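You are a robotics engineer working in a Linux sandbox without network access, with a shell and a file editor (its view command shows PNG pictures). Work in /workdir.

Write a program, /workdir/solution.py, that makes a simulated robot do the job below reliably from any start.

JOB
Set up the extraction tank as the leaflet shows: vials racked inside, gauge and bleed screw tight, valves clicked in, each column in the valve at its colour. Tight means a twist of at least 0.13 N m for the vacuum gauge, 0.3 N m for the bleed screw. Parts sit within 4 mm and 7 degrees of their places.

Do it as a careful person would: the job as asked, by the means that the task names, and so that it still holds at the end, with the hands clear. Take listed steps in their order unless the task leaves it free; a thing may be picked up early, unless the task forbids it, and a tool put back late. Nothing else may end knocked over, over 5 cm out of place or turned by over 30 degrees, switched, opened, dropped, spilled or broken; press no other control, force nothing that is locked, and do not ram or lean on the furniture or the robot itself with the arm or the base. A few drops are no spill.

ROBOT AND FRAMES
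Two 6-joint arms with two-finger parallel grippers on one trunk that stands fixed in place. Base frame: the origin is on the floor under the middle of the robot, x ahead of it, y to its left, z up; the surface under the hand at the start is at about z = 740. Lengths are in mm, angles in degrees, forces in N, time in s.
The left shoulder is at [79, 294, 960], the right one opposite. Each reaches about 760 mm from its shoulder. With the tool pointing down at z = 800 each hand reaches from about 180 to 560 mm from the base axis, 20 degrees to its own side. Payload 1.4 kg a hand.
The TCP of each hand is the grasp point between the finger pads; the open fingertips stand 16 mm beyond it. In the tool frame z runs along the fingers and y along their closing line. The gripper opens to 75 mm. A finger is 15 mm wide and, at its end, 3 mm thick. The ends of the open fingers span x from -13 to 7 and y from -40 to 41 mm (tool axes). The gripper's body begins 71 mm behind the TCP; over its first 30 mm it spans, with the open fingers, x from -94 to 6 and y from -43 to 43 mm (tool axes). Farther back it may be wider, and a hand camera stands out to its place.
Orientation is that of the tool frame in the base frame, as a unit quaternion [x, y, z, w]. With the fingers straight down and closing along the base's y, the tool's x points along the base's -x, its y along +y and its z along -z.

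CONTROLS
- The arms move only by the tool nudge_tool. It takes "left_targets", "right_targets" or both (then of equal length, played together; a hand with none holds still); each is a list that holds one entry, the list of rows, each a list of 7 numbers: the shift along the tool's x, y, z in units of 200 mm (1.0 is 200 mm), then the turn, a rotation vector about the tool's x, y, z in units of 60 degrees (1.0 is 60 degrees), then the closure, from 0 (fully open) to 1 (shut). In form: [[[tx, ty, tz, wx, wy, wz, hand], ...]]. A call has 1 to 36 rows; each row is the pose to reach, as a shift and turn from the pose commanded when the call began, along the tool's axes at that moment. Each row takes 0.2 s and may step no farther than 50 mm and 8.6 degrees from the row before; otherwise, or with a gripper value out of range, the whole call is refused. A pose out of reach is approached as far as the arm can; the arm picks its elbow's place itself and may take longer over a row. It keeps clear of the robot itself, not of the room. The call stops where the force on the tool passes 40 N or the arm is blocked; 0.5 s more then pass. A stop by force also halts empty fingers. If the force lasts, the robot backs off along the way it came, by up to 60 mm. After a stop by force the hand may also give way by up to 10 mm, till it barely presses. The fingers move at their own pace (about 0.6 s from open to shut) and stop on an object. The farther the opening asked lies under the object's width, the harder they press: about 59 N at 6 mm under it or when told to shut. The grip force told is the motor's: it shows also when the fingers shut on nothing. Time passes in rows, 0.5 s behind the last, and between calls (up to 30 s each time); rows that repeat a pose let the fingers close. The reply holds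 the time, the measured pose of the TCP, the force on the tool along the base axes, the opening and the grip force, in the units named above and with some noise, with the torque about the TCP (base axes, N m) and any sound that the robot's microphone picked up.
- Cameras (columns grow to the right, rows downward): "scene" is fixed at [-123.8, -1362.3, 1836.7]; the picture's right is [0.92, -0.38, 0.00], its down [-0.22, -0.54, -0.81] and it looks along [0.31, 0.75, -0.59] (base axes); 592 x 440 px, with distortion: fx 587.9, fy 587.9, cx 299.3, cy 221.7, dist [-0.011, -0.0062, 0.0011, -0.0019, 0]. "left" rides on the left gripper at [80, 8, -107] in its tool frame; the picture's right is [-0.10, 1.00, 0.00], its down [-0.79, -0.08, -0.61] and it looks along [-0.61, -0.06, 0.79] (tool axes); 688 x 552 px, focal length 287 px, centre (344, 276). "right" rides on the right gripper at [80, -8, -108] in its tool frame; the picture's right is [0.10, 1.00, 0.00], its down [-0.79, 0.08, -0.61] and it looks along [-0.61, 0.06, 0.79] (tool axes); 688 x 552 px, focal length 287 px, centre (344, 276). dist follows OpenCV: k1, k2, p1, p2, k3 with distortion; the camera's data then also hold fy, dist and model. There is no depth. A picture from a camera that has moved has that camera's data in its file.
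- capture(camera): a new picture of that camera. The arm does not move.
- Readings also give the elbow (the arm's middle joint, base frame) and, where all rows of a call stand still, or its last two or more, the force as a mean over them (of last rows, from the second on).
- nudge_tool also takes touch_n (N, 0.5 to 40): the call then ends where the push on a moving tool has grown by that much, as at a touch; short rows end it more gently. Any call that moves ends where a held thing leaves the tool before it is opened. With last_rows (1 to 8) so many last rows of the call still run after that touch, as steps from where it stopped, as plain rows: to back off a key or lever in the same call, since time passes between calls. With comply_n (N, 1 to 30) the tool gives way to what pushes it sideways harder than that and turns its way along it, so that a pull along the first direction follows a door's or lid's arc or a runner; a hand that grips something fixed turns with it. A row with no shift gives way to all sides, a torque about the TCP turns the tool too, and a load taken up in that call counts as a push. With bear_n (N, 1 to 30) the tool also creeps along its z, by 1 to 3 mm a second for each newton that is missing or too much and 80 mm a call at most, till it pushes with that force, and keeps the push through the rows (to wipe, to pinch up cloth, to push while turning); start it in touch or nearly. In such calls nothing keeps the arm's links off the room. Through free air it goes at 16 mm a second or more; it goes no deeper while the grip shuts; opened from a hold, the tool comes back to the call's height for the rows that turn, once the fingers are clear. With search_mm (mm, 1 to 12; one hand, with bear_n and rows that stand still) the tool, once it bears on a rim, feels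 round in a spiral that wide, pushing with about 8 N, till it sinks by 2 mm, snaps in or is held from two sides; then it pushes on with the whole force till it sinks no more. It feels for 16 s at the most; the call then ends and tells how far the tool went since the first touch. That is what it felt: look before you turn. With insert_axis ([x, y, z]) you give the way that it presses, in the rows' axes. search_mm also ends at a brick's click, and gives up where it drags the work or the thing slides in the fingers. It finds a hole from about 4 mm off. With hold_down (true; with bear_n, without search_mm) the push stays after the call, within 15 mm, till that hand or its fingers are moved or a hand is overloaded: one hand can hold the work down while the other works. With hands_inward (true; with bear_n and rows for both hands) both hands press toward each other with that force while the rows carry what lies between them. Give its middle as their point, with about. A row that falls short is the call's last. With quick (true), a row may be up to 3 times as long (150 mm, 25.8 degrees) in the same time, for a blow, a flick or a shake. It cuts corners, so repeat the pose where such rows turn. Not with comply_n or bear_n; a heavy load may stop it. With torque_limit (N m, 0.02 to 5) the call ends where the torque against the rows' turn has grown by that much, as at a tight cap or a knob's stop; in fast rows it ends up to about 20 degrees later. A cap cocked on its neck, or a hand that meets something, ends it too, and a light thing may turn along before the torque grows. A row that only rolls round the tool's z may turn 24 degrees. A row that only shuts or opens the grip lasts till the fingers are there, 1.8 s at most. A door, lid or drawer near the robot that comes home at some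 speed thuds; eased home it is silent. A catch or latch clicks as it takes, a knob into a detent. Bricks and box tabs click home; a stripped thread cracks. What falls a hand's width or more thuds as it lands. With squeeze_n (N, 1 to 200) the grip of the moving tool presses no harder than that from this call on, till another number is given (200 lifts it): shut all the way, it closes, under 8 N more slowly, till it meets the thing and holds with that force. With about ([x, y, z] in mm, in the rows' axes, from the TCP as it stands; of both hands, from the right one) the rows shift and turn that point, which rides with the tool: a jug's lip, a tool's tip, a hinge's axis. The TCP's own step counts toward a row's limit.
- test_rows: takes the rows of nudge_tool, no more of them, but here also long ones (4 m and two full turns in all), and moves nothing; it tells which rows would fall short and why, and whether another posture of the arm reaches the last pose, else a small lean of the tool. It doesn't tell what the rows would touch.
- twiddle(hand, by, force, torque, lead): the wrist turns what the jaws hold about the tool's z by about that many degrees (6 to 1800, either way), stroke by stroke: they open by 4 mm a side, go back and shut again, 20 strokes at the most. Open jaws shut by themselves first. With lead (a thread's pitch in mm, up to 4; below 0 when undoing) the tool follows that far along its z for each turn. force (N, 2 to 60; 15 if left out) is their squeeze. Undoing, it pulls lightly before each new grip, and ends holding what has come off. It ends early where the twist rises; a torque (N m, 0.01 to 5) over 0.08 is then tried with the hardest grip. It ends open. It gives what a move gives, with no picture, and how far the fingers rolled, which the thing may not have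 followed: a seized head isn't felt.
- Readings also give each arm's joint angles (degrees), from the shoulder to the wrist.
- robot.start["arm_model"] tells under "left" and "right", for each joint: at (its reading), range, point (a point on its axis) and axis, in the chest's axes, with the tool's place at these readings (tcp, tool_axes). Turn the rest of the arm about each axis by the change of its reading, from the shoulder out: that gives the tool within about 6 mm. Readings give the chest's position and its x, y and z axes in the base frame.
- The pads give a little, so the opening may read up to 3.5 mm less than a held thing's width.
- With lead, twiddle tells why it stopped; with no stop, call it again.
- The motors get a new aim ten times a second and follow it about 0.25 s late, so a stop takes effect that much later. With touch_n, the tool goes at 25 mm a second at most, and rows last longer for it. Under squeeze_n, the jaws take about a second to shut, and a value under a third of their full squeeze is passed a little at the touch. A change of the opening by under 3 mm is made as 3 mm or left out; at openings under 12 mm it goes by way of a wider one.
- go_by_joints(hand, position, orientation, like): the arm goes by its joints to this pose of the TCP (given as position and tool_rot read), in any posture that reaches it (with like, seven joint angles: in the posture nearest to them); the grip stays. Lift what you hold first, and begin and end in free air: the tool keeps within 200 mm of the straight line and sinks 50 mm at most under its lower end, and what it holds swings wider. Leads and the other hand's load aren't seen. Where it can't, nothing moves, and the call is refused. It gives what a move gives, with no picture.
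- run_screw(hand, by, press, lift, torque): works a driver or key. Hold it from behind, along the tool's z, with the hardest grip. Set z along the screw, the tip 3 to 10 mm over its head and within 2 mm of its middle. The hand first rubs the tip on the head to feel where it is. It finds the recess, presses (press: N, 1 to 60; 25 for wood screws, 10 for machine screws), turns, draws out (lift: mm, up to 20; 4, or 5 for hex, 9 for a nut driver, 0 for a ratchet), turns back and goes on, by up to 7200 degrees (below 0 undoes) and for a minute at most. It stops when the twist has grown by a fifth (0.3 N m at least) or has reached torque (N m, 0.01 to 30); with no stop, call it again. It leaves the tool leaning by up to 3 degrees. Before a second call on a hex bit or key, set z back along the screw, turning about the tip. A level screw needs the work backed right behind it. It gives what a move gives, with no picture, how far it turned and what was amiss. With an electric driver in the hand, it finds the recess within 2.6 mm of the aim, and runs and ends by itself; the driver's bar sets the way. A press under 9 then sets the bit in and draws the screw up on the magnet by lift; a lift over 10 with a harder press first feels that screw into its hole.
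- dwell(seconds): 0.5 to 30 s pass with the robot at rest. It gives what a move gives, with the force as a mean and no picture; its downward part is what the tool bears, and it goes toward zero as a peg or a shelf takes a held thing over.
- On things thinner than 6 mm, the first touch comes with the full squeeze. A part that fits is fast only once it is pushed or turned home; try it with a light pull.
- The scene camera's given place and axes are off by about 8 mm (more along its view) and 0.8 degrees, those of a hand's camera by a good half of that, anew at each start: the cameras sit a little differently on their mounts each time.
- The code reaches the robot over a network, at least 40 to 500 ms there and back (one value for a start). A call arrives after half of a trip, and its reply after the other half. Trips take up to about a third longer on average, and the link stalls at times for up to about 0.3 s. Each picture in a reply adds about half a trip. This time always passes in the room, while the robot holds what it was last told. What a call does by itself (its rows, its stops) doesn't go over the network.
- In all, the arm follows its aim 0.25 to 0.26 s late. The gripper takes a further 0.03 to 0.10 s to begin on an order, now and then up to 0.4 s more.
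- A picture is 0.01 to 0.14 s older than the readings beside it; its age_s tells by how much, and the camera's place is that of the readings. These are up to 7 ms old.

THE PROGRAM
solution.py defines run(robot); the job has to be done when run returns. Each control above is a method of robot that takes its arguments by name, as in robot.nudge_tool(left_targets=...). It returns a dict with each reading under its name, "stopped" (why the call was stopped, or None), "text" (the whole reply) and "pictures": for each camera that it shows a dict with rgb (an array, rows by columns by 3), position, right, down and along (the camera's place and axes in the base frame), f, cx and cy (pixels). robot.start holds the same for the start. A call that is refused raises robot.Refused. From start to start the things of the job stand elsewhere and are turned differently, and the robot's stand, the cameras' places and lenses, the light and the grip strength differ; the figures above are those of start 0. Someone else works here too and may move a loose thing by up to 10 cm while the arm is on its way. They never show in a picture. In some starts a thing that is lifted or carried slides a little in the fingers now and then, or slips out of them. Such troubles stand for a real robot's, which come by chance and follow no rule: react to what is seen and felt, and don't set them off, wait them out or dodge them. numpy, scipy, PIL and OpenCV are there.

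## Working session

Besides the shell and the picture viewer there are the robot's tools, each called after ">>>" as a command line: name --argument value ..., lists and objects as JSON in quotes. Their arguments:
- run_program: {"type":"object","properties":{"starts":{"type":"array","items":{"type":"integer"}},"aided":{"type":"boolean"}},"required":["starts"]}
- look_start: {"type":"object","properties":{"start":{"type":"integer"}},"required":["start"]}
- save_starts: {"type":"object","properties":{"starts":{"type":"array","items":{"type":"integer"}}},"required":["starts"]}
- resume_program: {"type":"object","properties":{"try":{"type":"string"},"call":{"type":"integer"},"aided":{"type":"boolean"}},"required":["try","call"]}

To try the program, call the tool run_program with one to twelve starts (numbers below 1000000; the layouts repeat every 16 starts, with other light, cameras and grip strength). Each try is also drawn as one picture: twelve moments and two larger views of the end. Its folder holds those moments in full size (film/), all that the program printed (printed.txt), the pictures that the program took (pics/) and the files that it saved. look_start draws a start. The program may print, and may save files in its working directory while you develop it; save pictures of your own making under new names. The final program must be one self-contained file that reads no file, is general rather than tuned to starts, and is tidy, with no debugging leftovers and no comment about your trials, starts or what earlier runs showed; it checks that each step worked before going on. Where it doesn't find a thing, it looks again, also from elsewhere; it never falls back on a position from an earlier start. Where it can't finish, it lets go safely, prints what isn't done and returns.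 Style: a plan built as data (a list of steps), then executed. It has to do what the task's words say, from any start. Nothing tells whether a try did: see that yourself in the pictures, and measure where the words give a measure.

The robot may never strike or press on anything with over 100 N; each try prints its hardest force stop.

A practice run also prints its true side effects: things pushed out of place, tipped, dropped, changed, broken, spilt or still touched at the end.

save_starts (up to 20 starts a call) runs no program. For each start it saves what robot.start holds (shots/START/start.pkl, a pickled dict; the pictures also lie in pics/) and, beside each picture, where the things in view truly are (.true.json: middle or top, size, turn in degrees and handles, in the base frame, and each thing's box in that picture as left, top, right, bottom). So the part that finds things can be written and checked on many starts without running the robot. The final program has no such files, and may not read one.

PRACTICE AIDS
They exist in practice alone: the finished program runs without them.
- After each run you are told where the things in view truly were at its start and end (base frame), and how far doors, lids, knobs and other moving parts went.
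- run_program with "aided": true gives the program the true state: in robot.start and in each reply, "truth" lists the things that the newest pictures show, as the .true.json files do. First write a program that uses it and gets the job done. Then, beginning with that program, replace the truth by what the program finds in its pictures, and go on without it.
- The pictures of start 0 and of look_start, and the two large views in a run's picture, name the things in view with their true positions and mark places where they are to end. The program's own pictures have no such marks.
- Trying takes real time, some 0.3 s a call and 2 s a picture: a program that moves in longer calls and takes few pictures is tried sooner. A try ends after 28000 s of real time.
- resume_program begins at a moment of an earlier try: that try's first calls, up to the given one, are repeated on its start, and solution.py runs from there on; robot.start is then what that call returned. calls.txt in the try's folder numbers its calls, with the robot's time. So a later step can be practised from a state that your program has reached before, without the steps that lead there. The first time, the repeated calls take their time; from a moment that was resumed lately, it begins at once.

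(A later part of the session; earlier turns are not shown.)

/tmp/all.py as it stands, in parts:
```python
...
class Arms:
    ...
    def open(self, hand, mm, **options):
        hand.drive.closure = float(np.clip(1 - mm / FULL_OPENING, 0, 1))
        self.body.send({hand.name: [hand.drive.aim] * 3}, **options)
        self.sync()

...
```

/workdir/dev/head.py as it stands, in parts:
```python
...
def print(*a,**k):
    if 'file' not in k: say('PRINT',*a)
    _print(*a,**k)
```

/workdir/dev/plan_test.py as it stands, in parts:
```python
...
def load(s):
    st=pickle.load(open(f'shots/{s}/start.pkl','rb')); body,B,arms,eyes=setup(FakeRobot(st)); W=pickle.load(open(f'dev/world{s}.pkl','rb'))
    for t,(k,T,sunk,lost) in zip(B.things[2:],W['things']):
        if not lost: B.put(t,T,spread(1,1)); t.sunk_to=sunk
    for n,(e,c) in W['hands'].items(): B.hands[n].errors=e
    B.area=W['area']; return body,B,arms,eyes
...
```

View /workdir/v/a.png

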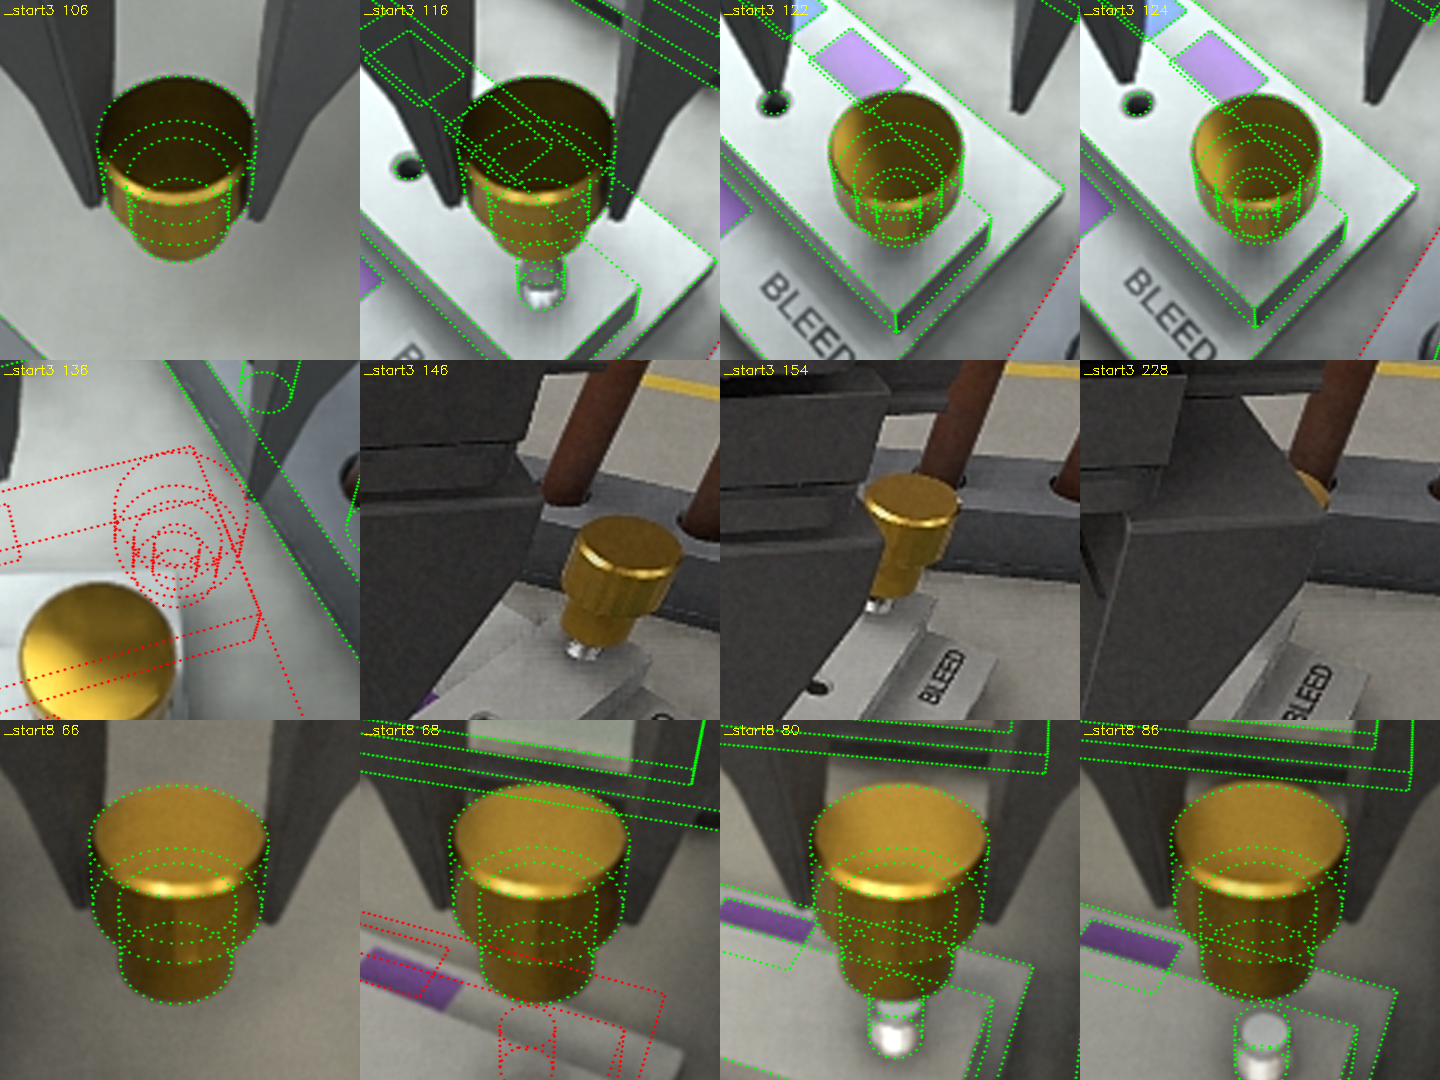

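```bash
cd /workdir; ls -l --time-style=full-iso runs/009_start*/log.txt runs/009_start*/film.png | awk '{print $7,$9}' | cut -c1-8,19-; grep -v "look . *$" runs/009_start2/log.txt | cut -c1-200 | grep -v "lower" | head -60; grep -v "look . *$" runs/009_start14/log.txt | cut -c1-200 | tail -22
```

```text
00:00:00 runs/009_start0/film.png
12:08:42 runs/009_start0/log.txt
00:00:00 runs/009_start13/film.png
12:39:09 runs/009_start13/log.txt
00:00:00 runs/009_start14/film.png
12:01:15 runs/009_start14/log.txt
00:00:00 runs/009_start2/film.png
12:13:07 runs/009_start2/log.txt
00:00:00 runs/009_start3/film.png
12:27:43 runs/009_start3/log.txt
00:00:00 runs/009_start4/film.png
12:11:22 runs/009_start4/log.txt
00:00:00 runs/009_start8/film.png
12:27:16 runs/009_start8/log.txt
   0     0 STEP ('survey',)
  26    56 lost []
  26    56 STEP ('click_valve', -68.0)
  26    56  plan valve [252.8 171.2 761.2] axis [-0. -0.  1.] left a0 w14 [ 0.   0.  25.5] cost 0.5  0.8s
  28    83   look l str0.60 yel0.59 val0.48
  30    86   straddle (251 171 777 y-30 p0) err [-0.5 -0.2 -1. ] open 28
  31    88   grasp 13.7/14.4 56N
  33    90   look l val0.80 val0.52 shift [ 0.1 -0.  -0.8] 1.8deg
  35    93   look l val0.76 shift [ 0.3 -0.  -0.5] 0.4deg
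  35    93   carry (325 38 819 y-45 p-2) open 13.7 [ 0.  -1.1 33.5] lean 0.5
  40   102   peck False [-0.2 -0.6  6. ] lean 0.2
  42   103   look l val0.84 shift [-0.3  0.   0.8] 0.2deg
  45   109   peck True [-0.9  0.8  4.9] lean 0.1
  49   114  brought valve [0.1 0.1 5.8] lean 1.7
  53   120   straddle (325 41 793 y-45 p15) err [-0.3  0.2  0.3] open 28
  54   121   grasp 13.7/14.4 56N
  56   124   press 10 False [-0.4  0.3 -2.4] (324 41 790 y-45 p15)
  57   127      <nudge_tool>  heard: snap
  58   128   press 20 False [-1.1 -0.2 -4.8] (323 41 785 y-45 p15)
  60   132   press 30 False [-0.6 -0.4 -0.6] (323 40 784 y-45 p15)
  64   137 STEP ('click_valve', -34.0)
  64   137 FAILED no hand can bring the valve to its place
  64   137 PRINT FAILED ('click_valve', -34.0) no hand can bring the valve to its place
  64   137 STEP ('click_valve', 0.0)
  64   137 FAILED no hand can bring the valve to its place
  64   137 PRINT FAILED ('click_valve', 0.0) no hand can bring the valve to its place
  64   137 STEP ('set_column', 'red', -68.0)
  64   137  plan red [498.3 216.1 774.8] axis [-0.  0.  1.] left a15 w15 [ 0.  0. 60.] cost 1.6  1.4s
  68   175   straddle (495 216 806 y0 p15) err [0.8 0.2 0.5] open 32
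  69   177   grasp 17.9/14.8 21N
  71   179   look l red0.93 shift [-0.7 -1.3  1.6] 1.5deg
  73   185   look l red0.89 shift [ 0.4 -0.2 -0. ] 0.7deg
  73   185   carry (320 45 864 y-45 p15) open 17.9 [-2.8 -4.2 21.6] lean 1.5
  78   194   peck False [2.2 2.4 7.7] lean 0.9
  80   195   look l red0.87 shift [ 6.6 -0.2 -2. ] 6.3deg
  83   201   peck False [3.  2.8 7.3] lean 1.1
  85   202   look l red0.84 shift [ 8.7 -0.3 -5. ] 8.4deg
  88   208   peck True [-2.4 -2.  -0.7] lean 0.5
  90   211   press 6 False [ 0.6 -0.5 -0.2] (322 45 839 y-44 p31)
  94   216  brought red [ 1.1  0.7 -0.8] lean 0.6
  94   216 STEP ('set_column', 'yellow', -34.0)
  94   216  plan yellow [219.2 302.4 774.7] axis [ 0. -0.  1.] left a15 w15 [ 0.  0. 60.] cost 1.9  1.5s
  99   231   straddle (217 300 806 y45 p15) err [-1.  -0.2 -0.2] open 32
 100   233   grasp 18.6/14.8 21N
 102   235   look l yel0.90 shift [-0.8 -0.1  0.8] 1.0deg
 105   246   look l yel0.90 via0.57 shift [-3.6 -0.2  0.3] 4.0deg
 105   246   carry (326 15 864 y-75 p15) open 18.6 [-0.4 -0.1 21.2] lean 2.9
 108   251   peck True [-7.2 -4.6 -6.2] lean 1.7
 110   254   press 6 False [-2.9  3.6 -7.1] (320 20 830 y-75 p9)
 114   259   look l yel0.15
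 114   259   relocate yellow
 171   425 PRINT yellow column: the yellow column is nowhere to be seen
 171   425  plan yellow [321.   16.2 799.3] axis [ 0. -0.  1.] left a-15 w15 [ 0.  0. 32.] cost 1.9  2.0s
 174   450   look l red0.59
 176   454   straddle (321 14 803 y-105 p-15) err [-0.1 -0.7  0.3] open 32
 180   462 PRINT yellow column: the fingers have missed the yellow column
 180   462  plan yellow [321.   16.2 799.3] axis [ 0. -0.  1.] left a-15 w15 [ 0.  0. 32.] cost 1.9  1.8s
 186   478   straddle (321 14 803 y-105 p-15) err [-0.6 -0.6  1.7] open 32
 190   486 PRINT yellow column: the fingers have missed the yellow column
 190   486  plan yellow [321.   16.2 799.3] axis [ 0. -0.  1.] left a-15 w15 [ 0.  0. 32.] cost 1.9  1.9s
  51   105   carry (408 -170 796 y90 p0) open 29.8 [ 1.4  1.3 24.8] lean 0.2
  53   108    lower [-3.4 -0.1  1.3] -> [-3.1  0.5  0.2] F [-0.3 -1.3  0.4]
  57   112  brought lid [-0.  -3.9  0.6] lean 0.3
  57   112  plan valve [549.9 -56.9 745.5] axis [ 0.9 -0.3 -0. ] right a90 w32 [-4.9  0.8 16.1] cost 11.2 STOP [ 649.4 -372.9  747.2] 7.8s
  68   133   straddle (548 -61 755 y71 p30) err [-0.1  0.6 -0.2] open 46
  69   134   grasp 31.7/32.1 57N
  71   136   look r val0.87 shift [-0.6 -0.1  0.4] 0.5deg
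  72   144   carry (634 -380 784 y-45 p30) open 31.7 [-27.2  -0.7  -0.2] lean 0.2
  74   146    lower [-5.1  0.  -1.7] -> [-4.2 -0.2  3.4] F [ 3.6 -0.4 -1. ]
  78   150  brought valve [199.2 240.3  -9.1] lean 90.8
  98   191  drawn [ 648.3 -167.8  741.3] -> [ 503.3 -172.3  741.3] goal [ 503.  -171.6  741.2] yaw -90.1
  98   191 STEP ('set_rack',)
  98   191  plan rack [ 330.1 -183.7  773.8] axis [0. 0. 1.] right a-12 w28 [ 0.  0. 48.] cost 6.7  0.2s
 101   204   look r val0.21
 105   209   straddle (330 -186 793 y-270 p12) err [-0.8  0.1 -0.1] open 42
 106   210   grasp 27.6/28.0 57N
 108   212   look r rac0.66 val0.30 shift [-0.7  0.2  0.1] 0.3deg
 108   212 PRINT rack: there is no room for the hand at the rack
 109   213 FAILED there is no room for the hand at the rack
 109   213 PRINT FAILED ('set_rack',) there is no room for the hand at the rack
 109   213 final rack [ 8.3  0.2 53.1] [-11.6  -0.1 -55.8]
 109   213 PRINT clock 213 pics 27 cpu 39
```

```bash
cd /workdir; grep -v "look . *$" runs/009_start4/log.txt | cut -c1-150 | grep "peck\|brought\|drawn\|reloc\|RELOC\|MOVED\|feel\|<\|grasp"; export OPENBLAS_NUM_THREADS=1; python - <<'E'
import pickle,numpy as np
for s in (0,4,3):
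    c=pickle.load(open(f'/workdir/runs/009_start{s}/calls.pkl','rb'))[1]
    t=[r['clock'] for n,k,r in c if 'clock' in r]; rows=[len((k.get('left_targets') or k.get('right_targets'))[0]) for n,k,r in c if n=='nudge_tool']
    print(s,len(rows),'calls',sum(rows)*.2,'s rows',t[-1])
E
```

```text
  32    95   grasp 29.7/30.2 55N
  41   106  brought lid [ 0.4 -2.1  0.1] lean 0.3
  45   122   relocate tank
  51   135   RELOCATED tank [ 493.8 -219.5  787.6] -> [ 510.  -245.6  787.1] axis [0. 0. 1.]
  51   135  drawn [ 493.9 -219.6  741.3] -> [ 509.8 -245.7  740.7] goal [ 470.  -219.6  741.3] yaw -92.1
  71   180  drawn [ 509.8 -245.7  740.7] -> [ 472.6 -245.2  741.1] goal [ 470.  -245.7  740.7] yaw -89.4
  77   200   grasp 27.5/28.0 55N
  86   216   peck True [ 0.3  2.  65.3] lean 0.1
  92   225  brought rack [0.1 1.5 2. ] lean 0.3
  97   234   grasp 29.7/30.2 56N
 106   247  brought lid [-0.2 -1.   0.1] lean 0.2
 126   290  drawn [ 472.8 -245.1  741.4] -> [ 404.5 -245.8  741.4] goal [ 400.  -245.1  741.4] yaw -89.3
 132   308   grasp 16.5/14.8 26N
 141   324   peck True [ 0.1  1.9 27.5] lean 0.5
 147   332  brought vial [ 2.1  4.  -3.1] lean 3.0
 156   347   grasp 16.2/14.8 28N
 162   357   peck True [-1.   1.5 27.5] lean 0.9
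 168   365  brought vial [ 0.5  1.1 -4.1] lean 0.4
 177   380   grasp 16.5/14.8 26N
 186   396   peck True [ 0.4  1.7 26.6] lean 0.6
 192   404  brought vial [ 0.1  1.2 -2.9] lean 0.8
 197   415   grasp 15.7/14.8 27N
 206   431   peck True [-0.2  2.1 25.6] lean 0.7
 212   439  brought vial [ 0.8  2.6 -2.3] lean 1.1
 217   450   grasp 16.2/14.8 27N
 225   465   peck True [-1.2  2.8 26.1] lean 1.0
 231   472  brought vial [-1.8  3.5 -0.7] lean 0.9
 238   486   grasp 30.0/30.2 55N
 247   501   peck True [ 0.7 -0.3  1.4] lean 0.3
 251   506  brought lid [-0.1 -0.5  1.6] lean 0.2
0 189 calls 242.0 s rows 400.8
4 193 calls 262.0 s rows 505.6
3 237 calls 344.8 s rows 994.6
```

```bash
cd /workdir && wc -l src/*.py dev/*.py && ls runs
```

```text
   288 src/a_motion.py
   185 src/b_shapes.py
   459 src/c_sight.py
   222 src/d_search.py
   132 src/e_room.py
   185 src/f_eyes.py
   185 src/g_grips.py
   320 src/h_hands.py
   123 src/i_job.py
    16 dev/ba.py
    76 dev/ba2.py
    46 dev/ba3.py
    42 dev/base0.py
    34 dev/base1.py
    34 dev/cal.py
    71 dev/dims.py
    58 dev/dims2.py
    34 dev/dry.py
    10 dev/edge.py
    21 dev/evalfit.py
    30 dev/exp6.py
    27 dev/exp8.py
     3 dev/exp9.py
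    34 dev/exp_head.py
    20 dev/expcal.py
    64 dev/fingers.py
    34 dev/fitk.py
    13 dev/gt.py
    33 dev/gt7.py
    80 dev/head.py
    28 dev/kfit.py
    26 dev/kfit2.py
    43 dev/kin.py
    31 dev/lib.py
    38 dev/pick.py
    29 dev/plan_test.py
    14 dev/plot.py
    52 dev/rep.py
    15 dev/sheet.py
    19 dev/show.py
    43 dev/srch.py
    17 dev/stiff.py
    23 dev/sv.py
    10 dev/t.py
    21 dev/topview.py
     8 dev/truth.py
    11 dev/zoom.py
  3307 total
002_start0
003_start0
003_start10
003_start2
003_start4
004_start0
004_start10
004_start2
004_start3
005_start0
005_start13
005_start3
005_start6
006_start0
006_start1
006_start10
006_start11
006_start2
006_start3
006_start4
006_start5
006_start6
006_start7
006_start8
006_start9
007_start0
007_start2
007_start6
007_start8
008_start0
008_start1
008_start13
008_start14
008_start15
008_start4
008_start6
008_start9
009_start0
009_start13
009_start14
009_start2
009_start3
009_start4
009_start8
```

```bash
cd /workdir && cat src/a_motion.py src/b_shapes.py
```

```text
from collections import namedtuple
from functools import cached_property, lru_cache
from itertools import product

import cv2
import numpy as np
from scipy.spatial.transform import Rotation

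UP = np.array([0.0, 0.0, 1.0])
BENCH = 740.0
JOINTS = [0, 1, 3, 4, 5, 6]
SPRINGS = np.array([80.0, 80.0, 80.0, 10.0, 10.0, 10.0])     # N m per radian
DEAD_BAND = np.radians([0.43, 0.86, 0.6, 0.6, 0.4, 0.52])    # first guess, refined while moving
BACKLASH = np.radians([0.15, 0.06, 0.0, 0.05, 0.08, 0.06])
LINK_MASSES = [1.5, 1.0, 0.45, 0.4, 0.7]
FULL_OPENING = 75.0


class Trouble(Exception):
    """A step did not work as it should."""


# ---------------------------------------------------------------- geometry

def unit(v):
    v = np.asarray(v, float)
    return v / np.maximum(np.linalg.norm(v, axis=-1, keepdims=True), 1e-12)


def norm(v):
    return float(np.linalg.norm(v))


def cross(a, b):
    return np.array([a[1] * b[2] - a[2] * b[1], a[2] * b[0] - a[0] * b[2], a[0] * b[1] - a[1] * b[0]])


def angle_about(axis, a, b):
    """The turn in radians about a unit axis that takes a toward b."""
    return np.arctan2(axis @ cross(a, b), a @ b - (a @ axis) * (b @ axis))


def turn(v):
    return cv2.Rodrigues(np.asarray(v, float))[0]


def turn_of(R):
    return Rotation.from_matrix(R).as_rotvec()


def frame(p=(0, 0, 0), R=np.eye(3)):
    T = np.eye(4)
    T[:3, :3], T[:3, 3] = R, p
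    return T


def inverse(T):
    return frame(-T[:3, :3].T @ T[:3, 3], T[:3, :3].T)


def apply(T, points):
    return np.asarray(points, float) @ T[:3, :3].T + T[:3, 3]


def shifted(T, d):
    return frame(T[:3, 3] + d, T[:3, :3])


def blend(A, B, s):
    return frame(A[:3, 3] + s * (B[:3, 3] - A[:3, 3]),
                 turn(s * turn_of(B[:3, :3] @ A[:3, :3].T)) @ A[:3, :3])


def gap(A, B):
    """Distance in mm and angle in degrees between two frames."""
    return norm(A[:3, 3] - B[:3, 3]), np.degrees(norm(turn_of(A[:3, :3] @ B[:3, :3].T)))


def spin(degrees):
    return turn([0, 0, np.radians(degrees)])


def heading(v):
    return float(np.degrees(np.arctan2(v[1], v[0])))


def wrap(degrees, period=360.0):
    return (degrees + period / 2) % period - period / 2


def tool(p, yaw=0.0, pitch=0.0):
    """Tool frame that faces along yaw; pitch 0 points down, 90 points level. The pads stay upright."""
    return frame(p, spin(yaw) @ turn([0, -np.radians(pitch), 0]) @ np.diag([-1.0, 1.0, -1.0]))


# ---------------------------------------------------------------- arms

class Chain:
    """Kinematics of one arm."""

    def __init__(self, model, chest):
        self.at = np.radians(np.array(model["at"])[JOINTS])
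        self.low, self.high = np.radians(np.array(model["range"])[JOINTS]).T
        self.points = np.array(model["point"])[JOINTS] + chest
        self.axes = unit(np.array(model["axis"])[JOINTS])
        axes = Rotation.from_matrix(np.array(model["tool_axes"]).T).as_matrix()
        self.home = frame(np.array(model["tcp"]) + chest, axes)
        self.home_wrist = self.points[4] + self.axes[4] * (self.axes[4] @ (self.points[5] - self.points[4]))
        self.wrist = apply(inverse(self.home), self.home_wrist)
        self.low[2] = self.at[2] - angle_about(self.axes[1], *np.diff(self.points[1:4], axis=0))    # elbow straight

    def forward(self, q):
        """The tool frame, and a point on and the direction of each joint's axis."""
        R, t = np.eye(3), np.zeros(3)
        points, axes = np.empty((6, 3)), np.empty((6, 3))
        for j in range(6):
            points[j], axes[j] = R @ self.points[j] + t, R @ self.axes[j]
            R = R @ turn(self.axes[j] * (q[j] - self.at[j]))
            t = points[j] - R @ self.points[j]
        return frame(t, R) @ self.home, points, axes

    def jacobian(self, q):
        T, points, axes = self.forward(q)
        return np.vstack([np.cross(axes, T[:3, 3] - points).T, axes.T])

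    def solve(self, T):
        """Joint angles with the elbow up for a tool frame, whatever their ranges; None if it is too far."""
        (post, shoulder, elbow, knee), (pan, pitch, _, _, bend, roll) = self.points[:4], self.axes
        wrist = apply(T, self.wrist)
        first = angle_about(pan, self.home_wrist - post, wrist - post)
        back = turn(-first * pan)
        R, wrist = back @ T[:3, :3] @ self.home[:3, :3].T, post + back @ (wrist - post)
        fifth = np.arccos(np.clip(pitch @ R @ roll * np.sign(pitch @ cross(roll, bend)), -1, 1)) - self.at[4]
        total = angle_about(pitch, turn(fifth * bend) @ roll, R @ roll)
        sixth = angle_about(roll, pitch, (turn(total * pitch) @ turn(fifth * bend)).T @ R @ pitch)
        span = wrist - turn(total * pitch) @ (self.home_wrist - knee) - shoulder
        upper, lower = elbow - shoulder, knee - elbow
        cosine = (span @ span - upper @ upper - lower @ lower) / (2 * norm(upper) * norm(lower))
        if abs(cosine) > 1:
            return None
        third = np.arccos(cosine) + self.low[2] - self.at[2]
        second = angle_about(pitch, upper + turn(third * pitch) @ lower, span)
        return wrap(self.at + [first, second, third, total - second - third, fifth, sixth], 2 * np.pi)

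    def weight_torques(self, q):
        T, points, axes = self.forward(q)
        centres = np.array([(points[1] + points[2]) / 2, (points[2] + points[3]) / 2,
                            (points[3] + points[4]) / 2, points[4], points[5] + 30 * T[:3, 2]])
        moments = np.array(LINK_MASSES)[:, None] * centres
        torques = np.zeros(6)
        for j in range(1, 6):
            lever = moments[j - 1:].sum(0) - sum(LINK_MASSES[j - 1:]) * points[j]
            torques[j] = -9.81e-3 * (lever[1] * axes[j, 0] - lever[0] * axes[j, 1])
        return torques


class Drive:
    """Moves one arm by joint paths and makes up for its soft, sticky joints."""

    def __init__(self, name, start):
        self.name = name
        self.chain = Chain(start["arm_model"][name], np.array([0.0, 0.0, round(start["chest position"][2])]))
        self.closure = max(0.0, 1 - start[name + "_opening"] / FULL_OPENING)
        self.q = None
        self.read(start)
        self.lag = np.stack([np.zeros(6), DEAD_BAND], 1)          # per joint: bias and half dead band
        self.lag_cov = np.array([np.diag([0.01 ** 2, (0.4 * w) ** 2]) for w in DEAD_BAND])
        self.anchor()

    def read(self, reply):
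        name = self.name
        self.told = frame(reply[name + "_position"], Rotation.from_quat(reply[name + "_tool_rot"]).as_matrix())
        rough = np.radians(np.array(reply[name + "_joint angles"])[JOINTS])
        T = self.chain.forward(rough)[0]
        J = self.chain.jacobian(rough) * np.array([10, 10, 10, 1e3, 1e3, 1e3])[:, None]
        error = np.r_[10 * (self.told[:3, 3] - T[:3, 3]), 1e3 * turn_of(self.told[:3, :3] @ T[:3, :3].T)]
        self.motors = rough + np.linalg.solve(J.T @ J + 1e6 * np.eye(6), J.T @ error)
        self.trail(self.motors if self.q is None else self.q)
        self.opening = reply[name + "_opening"]
        self.grip_force = reply[name + "_grip_force"]
        self.force = np.array(reply[name + "_contact_force"])
        self.torque = np.array(reply[name + "_ft_torque"])

    def trail(self, before):
        """The joints stay where they were before, as far as the gears' backlash lets them."""
        self.q = np.clip(before, self.motors - BACKLASH, self.motors + BACKLASH)

    def anchor(self):
        """Takes the command to be where the arm is, after a call that moved it by itself."""
        self.aim = self.motors.copy()
        self.way = np.zeros(6)
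        self.lag[:, 0] = 0
        self.unsettle(0.015)

    def unsettle(self, radians):
        self.lag_cov[:, 0, 0] += radians ** 2

    def aims(self, path, wrench=None):
        """Commanded joint angles that make the arm follow a path while it pushes with a wrench."""
        out, way, mark = [], self.way.copy(), self.q.copy()
        for k, q in enumerate(path):
            moving = np.abs(q - mark) > np.radians(0.04)
            way[moving] = np.sign(q - mark)[moving]
            mark[moving] = q[moving]
            aim = q + self.lag[:, 0] + self.lag[:, 1] * way
            if wrench is not None:
                aim = aim + self.chain.jacobian(q).T @ (wrench[k] * [1e-3, 1e-3, 1e-3, 1, 1, 1]) / SPRINGS
            out.append(np.clip(aim, self.chain.low + 0.004, self.chain.high - 0.004))
        return out, way

    def learn(self, before):
        """Updates the friction model from where a move through free air has ended."""
        travel = np.abs(self.q - before).max()
        for j in range(6):
            P = self.lag_cov[j] + np.diag([(0.0012 + 0.012 * min(travel, 1.0)) ** 2, 0.0003 ** 2])
            h = np.array([1.0, self.way[j]])
            gain = P @ h / (h @ P @ h + 0.0006 ** 2)
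            self.lag[j] += gain * (self.aim[j] - self.q[j] - h @ self.lag[j])
            self.lag[j, 1] = np.clip(self.lag[j, 1], 0.2 * DEAD_BAND[j], 2.5 * DEAD_BAND[j])
            self.lag_cov[j] = P - np.outer(gain, h @ P)

    def row(self, origin, aim):
        T = origin @ self.chain.forward(aim)[0]
        return [float(v) for v in np.r_[T[:3, 3] / 200, np.degrees(turn_of(T[:3, :3])) / 60, self.closure]]


class Body:
    """Both arms, and the calls that move them."""

    def __init__(self, robot):
        self.robot = robot
        self.drives = {name: Drive(name, robot.start) for name in ("left", "right")}
        self.heard = ""

    def take(self, reply):
        for drive in self.drives.values():
            drive.read(reply)
        self.heard = reply["text"]
        return reply

    def readings(self):
        return {name: (drive.q, drive.opening) for name, drive in self.drives.items()}

    def send(self, aims, **options):
        """Plays commanded joint paths of equal length; says whether they ran to their end."""
        drives = [self.drives[name] for name in aims]
        rows = {drive.name: [] for drive in drives}
        last = {drive.name: drive.aim for drive in drives}
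        for k in range(len(aims[drives[0].name])):
            steps = [gap(d.chain.forward(last[d.name])[0], d.chain.forward(aims[d.name][k])[0]) for d in drives]
            parts = int(max(max(mm / 44, degrees / 7.6) for mm, degrees in steps)) + 1
            for name in rows:
                rows[name] += [last[name] + (aims[name][k] - last[name]) * (i + 1) / parts for i in range(parts)]
                last[name] = aims[name][k]
        heard = ""
        for first in range(0, len(rows[drives[0].name]), 36):
            targets = {}
            for drive in drives:
                origin = inverse(drive.chain.forward(drive.aim)[0])
                batch = rows[drive.name][first:first + 36]
                targets[drive.name + "_targets"] = [[drive.row(origin, aim) for aim in batch]]
                drive.aim = batch[-1]
            reply = self.take(self.robot.nudge_tool(**targets, **options))
            self.heard = heard = heard + reply["text"]
            if reply["stopped"] or "reach" in reply["text"]:
                for drive in drives:
                    drive.anchor()
                return False
        return True

    def follow(self, paths, wrenches=None, free=True, **options):
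        """Moves along joint paths (one per arm, one entry per row)."""
        count = max(len(path) for path in paths.values())
        aims, before = {}, {}
        for name, path in paths.items():
            drive = self.drives[name]
            before[name] = drive.q
            aims[name], drive.way = drive.aims(path, (wrenches or {}).get(name))
            aims[name] += [aims[name][-1]] * (count - len(path))
        done = self.send(aims, **options)
        for name, path in paths.items() if done else ():
            drive, came = self.drives[name], before[name].copy()
            for q in path:
                came = np.where(np.abs(q - path[-1]) > np.radians(1), q, came)
            drive.trail(came)
            if free:
                drive.learn(before[name])
        return done

# ---------------------------------------------------------------- shapes

# Colours of upward faces, as multiples of the bench's colour.
TONES = {
    "black": (0.39, 0.4, 0.42), "hole": (0.18, 0.18, 0.18), "white": (1.45, 1.45, 1.47), "grey": (1.22, 1.25, 1.28),
    "floor": (1.06, 1.14, 1.13), "slate": (0.72, 0.78, 0.88), "teal": (0.53, 0.8, 0.95), "brown": (0.64, 0.42, 0.33),
    "brass": (1.2, 0.93, 0.3), "red": (1.21, 0.47, 0.45), "yellow": (1.41, 1.18, 0.39), "green": (0.44, 0.96, 0.57),
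    "blue": (0.43, 0.7, 1.33), "purple": (0.81, 0.53, 1.1), "glass": None,
}
COLOURS = ["red", "yellow", "green", "blue", "purple"]
PITCH = 34.0                                      # between ports, and between the rack's holes
SLOTS = [PITCH * (k - 2) for k in range(5)]
STORES = [48.0 * (k - 2) for k in range(5)]       # holes of the strips that the small parts come in
STUD = 111.6
FACES = [(0, 1, 2), (4, 5, 6), (0, 1, 4), (2, 3, 6), (0, 2, 4), (1, 3, 5)]
SEAMS = [(a, a | bit) for a in range(8) for bit in (1, 2, 4) if not a & bit]


def brick(x, y, z, tone):
    """A box; a single number stands for a half width."""
    x, y = [(-v, v) if np.isscalar(v) else v for v in (x, y)]
    return np.array([[a, b, c] for a in x for b in y for c in z], float), tone


def rod(radius, z, tone, x=0.0):
    return np.array([x, 0.0, radius, *z]), tone


def walls(x, y, thickness, z, tone):
    return [brick(x, sorted((s * y, s * (y - thickness))), z, tone) for s in (-1, 1)] + \
           [brick(sorted((s * x, s * (x - thickness))), y - thickness, z, tone) for s in (-1, 1)]


def spaced(a, b, step):
    count = max(1, int(round(norm(b - a) / step)))
    return a + (b - a) * ((np.arange(count) + 0.5) / count)[:, None]


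class Shape:
    """A rigid thing made of six-sided bricks and of rods along its z."""

    def __init__(self, *solids, shaded_to=-np.inf):
        self.shaded_to = shaded_to                # edges under this height are lost in the thing's own shadow
        bricks = [(data, tone) for data, tone in solids if data.ndim == 2]
        rods = [(data, tone) for data, tone in solids if data.ndim == 1]
        self.corners = np.array([data for data, _ in bricks]).reshape(-1, 8, 3)
        self.rods = np.array([data for data, _ in rods]).reshape(-1, 5)
        self.opaque = np.array([TONES[tone] is not None for _, tone in bricks], bool)
        self.tones = np.array([TONES[tone] for _, tone in bricks + rods if TONES[tone]])
        a, b, c = (self.corners[:, list(k)] for k in zip(*FACES))
        normals = unit(np.cross(b - a, c - a))
        normals *= np.sign(((a - self.corners.mean(1, keepdims=True)) * normals).sum(2, keepdims=True))
        self.normals, self.offsets = normals, (normals * a).sum(2)
        ends = [self.rods[:, [0, 1, k]] + self.rods[:, [2]] * [x, y, 0]
                for k in (3, 4) for x, y in ((1, 0), (-1, 0), (0, 1), (0, -1))]
        self.extremes = np.vstack([self.corners.reshape(-1, 3)] + ends)
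        self.centre = (self.extremes.min(0) + self.extremes.max(0)) / 2
        self.half = self.extremes.max(0) - self.centre
        self.radius = np.linalg.norm(self.extremes - self.centre, axis=1).max()

    def cast(self, eye, rays):
        """For each unit ray from the eye: how far it goes, and the tone and the normal of what it hits."""
        reach, normals = [], []
        if self.opaque.any():
            faces = self.normals[self.opaque]
            slope = (rays @ faces.reshape(-1, 3).T).reshape(len(rays), -1, 6)
            t = (self.offsets[self.opaque] - faces @ eye) / np.where(np.abs(slope) < 1e-9, 1e-9, slope)
            entering = np.where(slope < 0, t, -np.inf)
            near = entering.max(2)
            reach.append(np.where((near > 0) & (near < np.where(slope >= 0, t, np.inf).min(2)), near, np.inf))
            normals.append(faces[np.arange(len(faces)), entering.argmax(2)])
        if len(self.rods):
            start, flat = eye[:2] - self.rods[:, :2], rays[:, :2]
            a, b = (flat ** 2).sum(1, keepdims=True) + 1e-12, flat @ start.T
            square = b ** 2 - a * ((start ** 2).sum(1) - self.rods[:, 2] ** 2)
            root = np.sqrt(np.maximum(square, 0))
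            caps = (self.rods[:, 3:] - eye[2]) / np.where(np.abs(rays[:, 2]) < 1e-9, 1e-9, rays[:, 2])[:, None, None]
            side = (-b - root) / a
            near, far = np.maximum(side, caps.min(2)), np.minimum((-b + root) / a, caps.max(2))
            reach.append(np.where((square > 0) & (near > 0) & (near < far), near, np.inf))
            radial = np.dstack([(start + side[..., None] * flat[:, None]) / self.rods[:, 2:3], np.zeros_like(side)])
            normals.append(np.where((side < near)[..., None], -np.sign(rays[:, 2])[:, None, None] * UP, radial))
        reach = np.hstack(reach)
        rows, first = np.arange(len(rays)), reach.argmin(1)
        return reach[rows, first], self.tones[first], np.concatenate(normals, 1)[rows, first]

    def edges(self, eye, step):
        """Points and directions of the edges and outlines that may show from the eye."""
        points, directions = [], []
        for corners, normals, offsets in zip(*(a[self.opaque] for a in (self.corners, self.normals, self.offsets))):
            facing = np.abs(corners @ normals.T - offsets)[:, normals @ eye > offsets] < 1e-3
            flat = abs(corners[1, 2] - corners[0, 2]) < 0.2
            for a, b in SEAMS:
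                if (facing[a] & facing[b]).any() and (a & b & 1 or not flat):
                    points.append(spaced(corners[a], corners[b], step))
                    directions.append(np.tile(unit(corners[b] - corners[a]), (len(points[-1]), 1)))
        for x, y, radius, low, high in self.rods:
            angles = np.linspace(0, 2 * np.pi, max(8, int(2 * np.pi * radius / step)), endpoint=False)
            ring = np.c_[np.cos(angles), np.sin(angles), 0 * angles]
            for z in ([high] if high - low < 0.2 else [low, high]):
                points.append([x, y, z] + radius * ring)
                directions.append(np.cross(UP, ring))
            away = eye[:2] - [x, y]
            if high - low > 1 and norm(away) > radius:
                for sign in (-1, 1):
                    angle = np.arctan2(away[1], away[0]) + sign * np.arccos(radius / norm(away))
                    foot = np.array([x + radius * np.cos(angle), y + radius * np.sin(angle), low])
                    points.append(spaced(foot, foot + (high - low) * UP, step))
                    directions.append(np.tile(UP, (len(points[-1]), 1)))
        points, directions = np.vstack(points), np.vstack(directions)
        return points[points[:, 2] > self.shaded_to], directions[points[:, 2] > self.shaded_to]

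    @cached_property
    def cloud(self):
        """Points on the surface, a few millimetres apart."""
        points = []
        for corners in self.corners:
            for a, b, c in FACES:
                u, v = corners[b] - corners[a], corners[c] - corners[a]
                s, t = (w.reshape(-1, 1) for w in np.meshgrid(*(np.linspace(0, 1, int(norm(w) / 8) + 2) for w in (u, v))))
                points.append(corners[a] + s * u + t * v + s * t * (corners[b | c] - corners[b] - v))
        for x, y, radius, low, high in self.rods:
            s, t = np.meshgrid(np.linspace(0, 2 * np.pi, int(0.8 * radius) + 6, endpoint=False),
                               np.linspace(low, high, int((high - low) / 8) + 2))
            points.append(np.c_[x + radius * np.cos(s.ravel()), y + radius * np.sin(s.ravel()), t.ravel()])
        points = np.vstack(points)
        return points[np.unique(np.round(points / 1.5), axis=0, return_index=True)[1]]

    def distance(self, points):
        """How far each point is from the shape at least; below zero inside."""
        found = [np.full(len(points), np.inf)]
        if len(self.corners):
            beyond = (points @ self.normals.reshape(-1, 3).T).reshape(len(points), -1, 6) - self.offsets
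            found.append(beyond.max(2).min(1))
        for x, y, radius, low, high in self.rods:
            found.append(np.maximum(np.hypot(points[:, 0] - x, points[:, 1] - y) - radius,
                                    np.maximum(low - points[:, 2], points[:, 2] - high)))
        return np.min(found, 0)


def decal(z):
    return z, z + 0.1


SHAPES = {
    "tank": Shape(brick(142, 50, (0, 7), "black"), brick(130.2, 39, (7, 12.7), "floor"),
                  *walls(130, 39, 7, (12.7, 92), "glass"), *walls(130.4, 39.2, 7.5, (92, 92.7), "black")),
    "rack": Shape(brick(121, 30, (0, 2.8), "teal"), brick(99.8, 14, (2.8, 9.2), "teal"), brick(99.8, 14, (32, 51.7), "teal"),
                  *[brick(sorted((92.4 * s, 99.8 * s)), 14, (9.2, 32), "teal") for s in (-1, 1)],
                  *[brick(sorted((92.4 * s, 99.8 * s)), 9.6, (51.7, 69.3), "teal") for s in (-1, 1)]),
    "lid": Shape(brick(122, 31, (0, 6), "black"), brick(130, 39, (6, 11.9), "grey"), brick(126, 15.1, (11.9, 25.6), "grey"),
                 *[brick((x - 12, x + 12), y, decal(11.9), colour)
                   for x, colour in zip(SLOTS, COLOURS) for y in ((-35, -19), (19, 35))],
                 *[rod(3.3, decal(25.6), "hole", x) for x in SLOTS],
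                 *[rod(4.8, (25.6, 37), "grey", x) for x in (-STUD, STUD)], shaded_to=10),
    "strip": Shape(brick(117.8, 16, (0, 14), "slate"), *[rod(3.8, decal(14), "hole", x) for x in STORES]),
    "tray": Shape(brick(117.8, 19, (0, 24.3), "slate")),
    "vial": Shape(rod(7.4, (0, 66), "brown"), rod(6.3, decal(66), "hole")),
    "gauge": Shape(rod(9.3, (0, 14.5), "brass"), rod(20, (14.5, 33), "black"), rod(18.2, decal(33), "white")),
    "screw": Shape(rod(9.1, (0, 13.3), "brass"), rod(13, (13.3, 26), "brass")),
    "valve": Shape(rod(3.1, (0, 10), "white"), rod(5.6, (10, 18), "black"), rod(7.2, (18, 32), "black"),
                   rod(3.8, decal(32), "hole")),
    **{colour: Shape(rod(3, (0, 10), "white"), rod(7.4, (10, 23), "white"), rod(7.4, (23, 54.5), colour),
                     rod(7.4, (54.5, 67.7), "white"), rod(9.6, (67.7, 70), "white")) for colour in COLOURS},
}

TRUNK = Shape(brick((-65, 158), 428, (780, 855), "black"), brick((-70, 10), 40, (855, 1500), "black"),
              *[brick((0, 120), (y - 55, y + 55), (855, 1030), "black") for y in (-300, 300)])

# Cuts through a finger along the tool's z: z, front x, back x, thickness.
FINGER = np.array([[16, 4, -3, 2], [13, 6.5, -6.3, 2.5], [6, 6.5, -12.5, 3.7], [-2, 6.5, -19.1, 5.2],
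                   [-12, 6.5, -25.3, 6.8], [-27, 6.5, -34.8, 12.9], [-42, 6.5, -45, 19.3], [-71, 6.5, -94, 24]])


@lru_cache(maxsize=None)
def gripper(opening, side):
    """The hand in its tool frame; side is 1 for the left hand and -1 for the right."""
    fingers = [(np.array([[cut[1 + a], sign * (opening / 2 + b * cut[3]), cut[0]]
                          for a in (0, 1) for b in (0, 1) for cut in pair]), "black")
               for sign in (-1, 1) for pair in zip(FINGER, FINGER[1:])]
    return Shape(*fingers, brick((-94, 7), max(43, opening / 2 + 22), (-101, -71), "black"),
                 brick((-80, 2), opening / 2 + 1, (-71, -62), "black"),
                 rod(33, (-215, -101), "black", -44), brick((69, 92), (-8 * side - 12, -8 * side + 12), (-125, -96), "glass"),
                 brick((-15, 80), 12, (-143, -120), "glass"))
```

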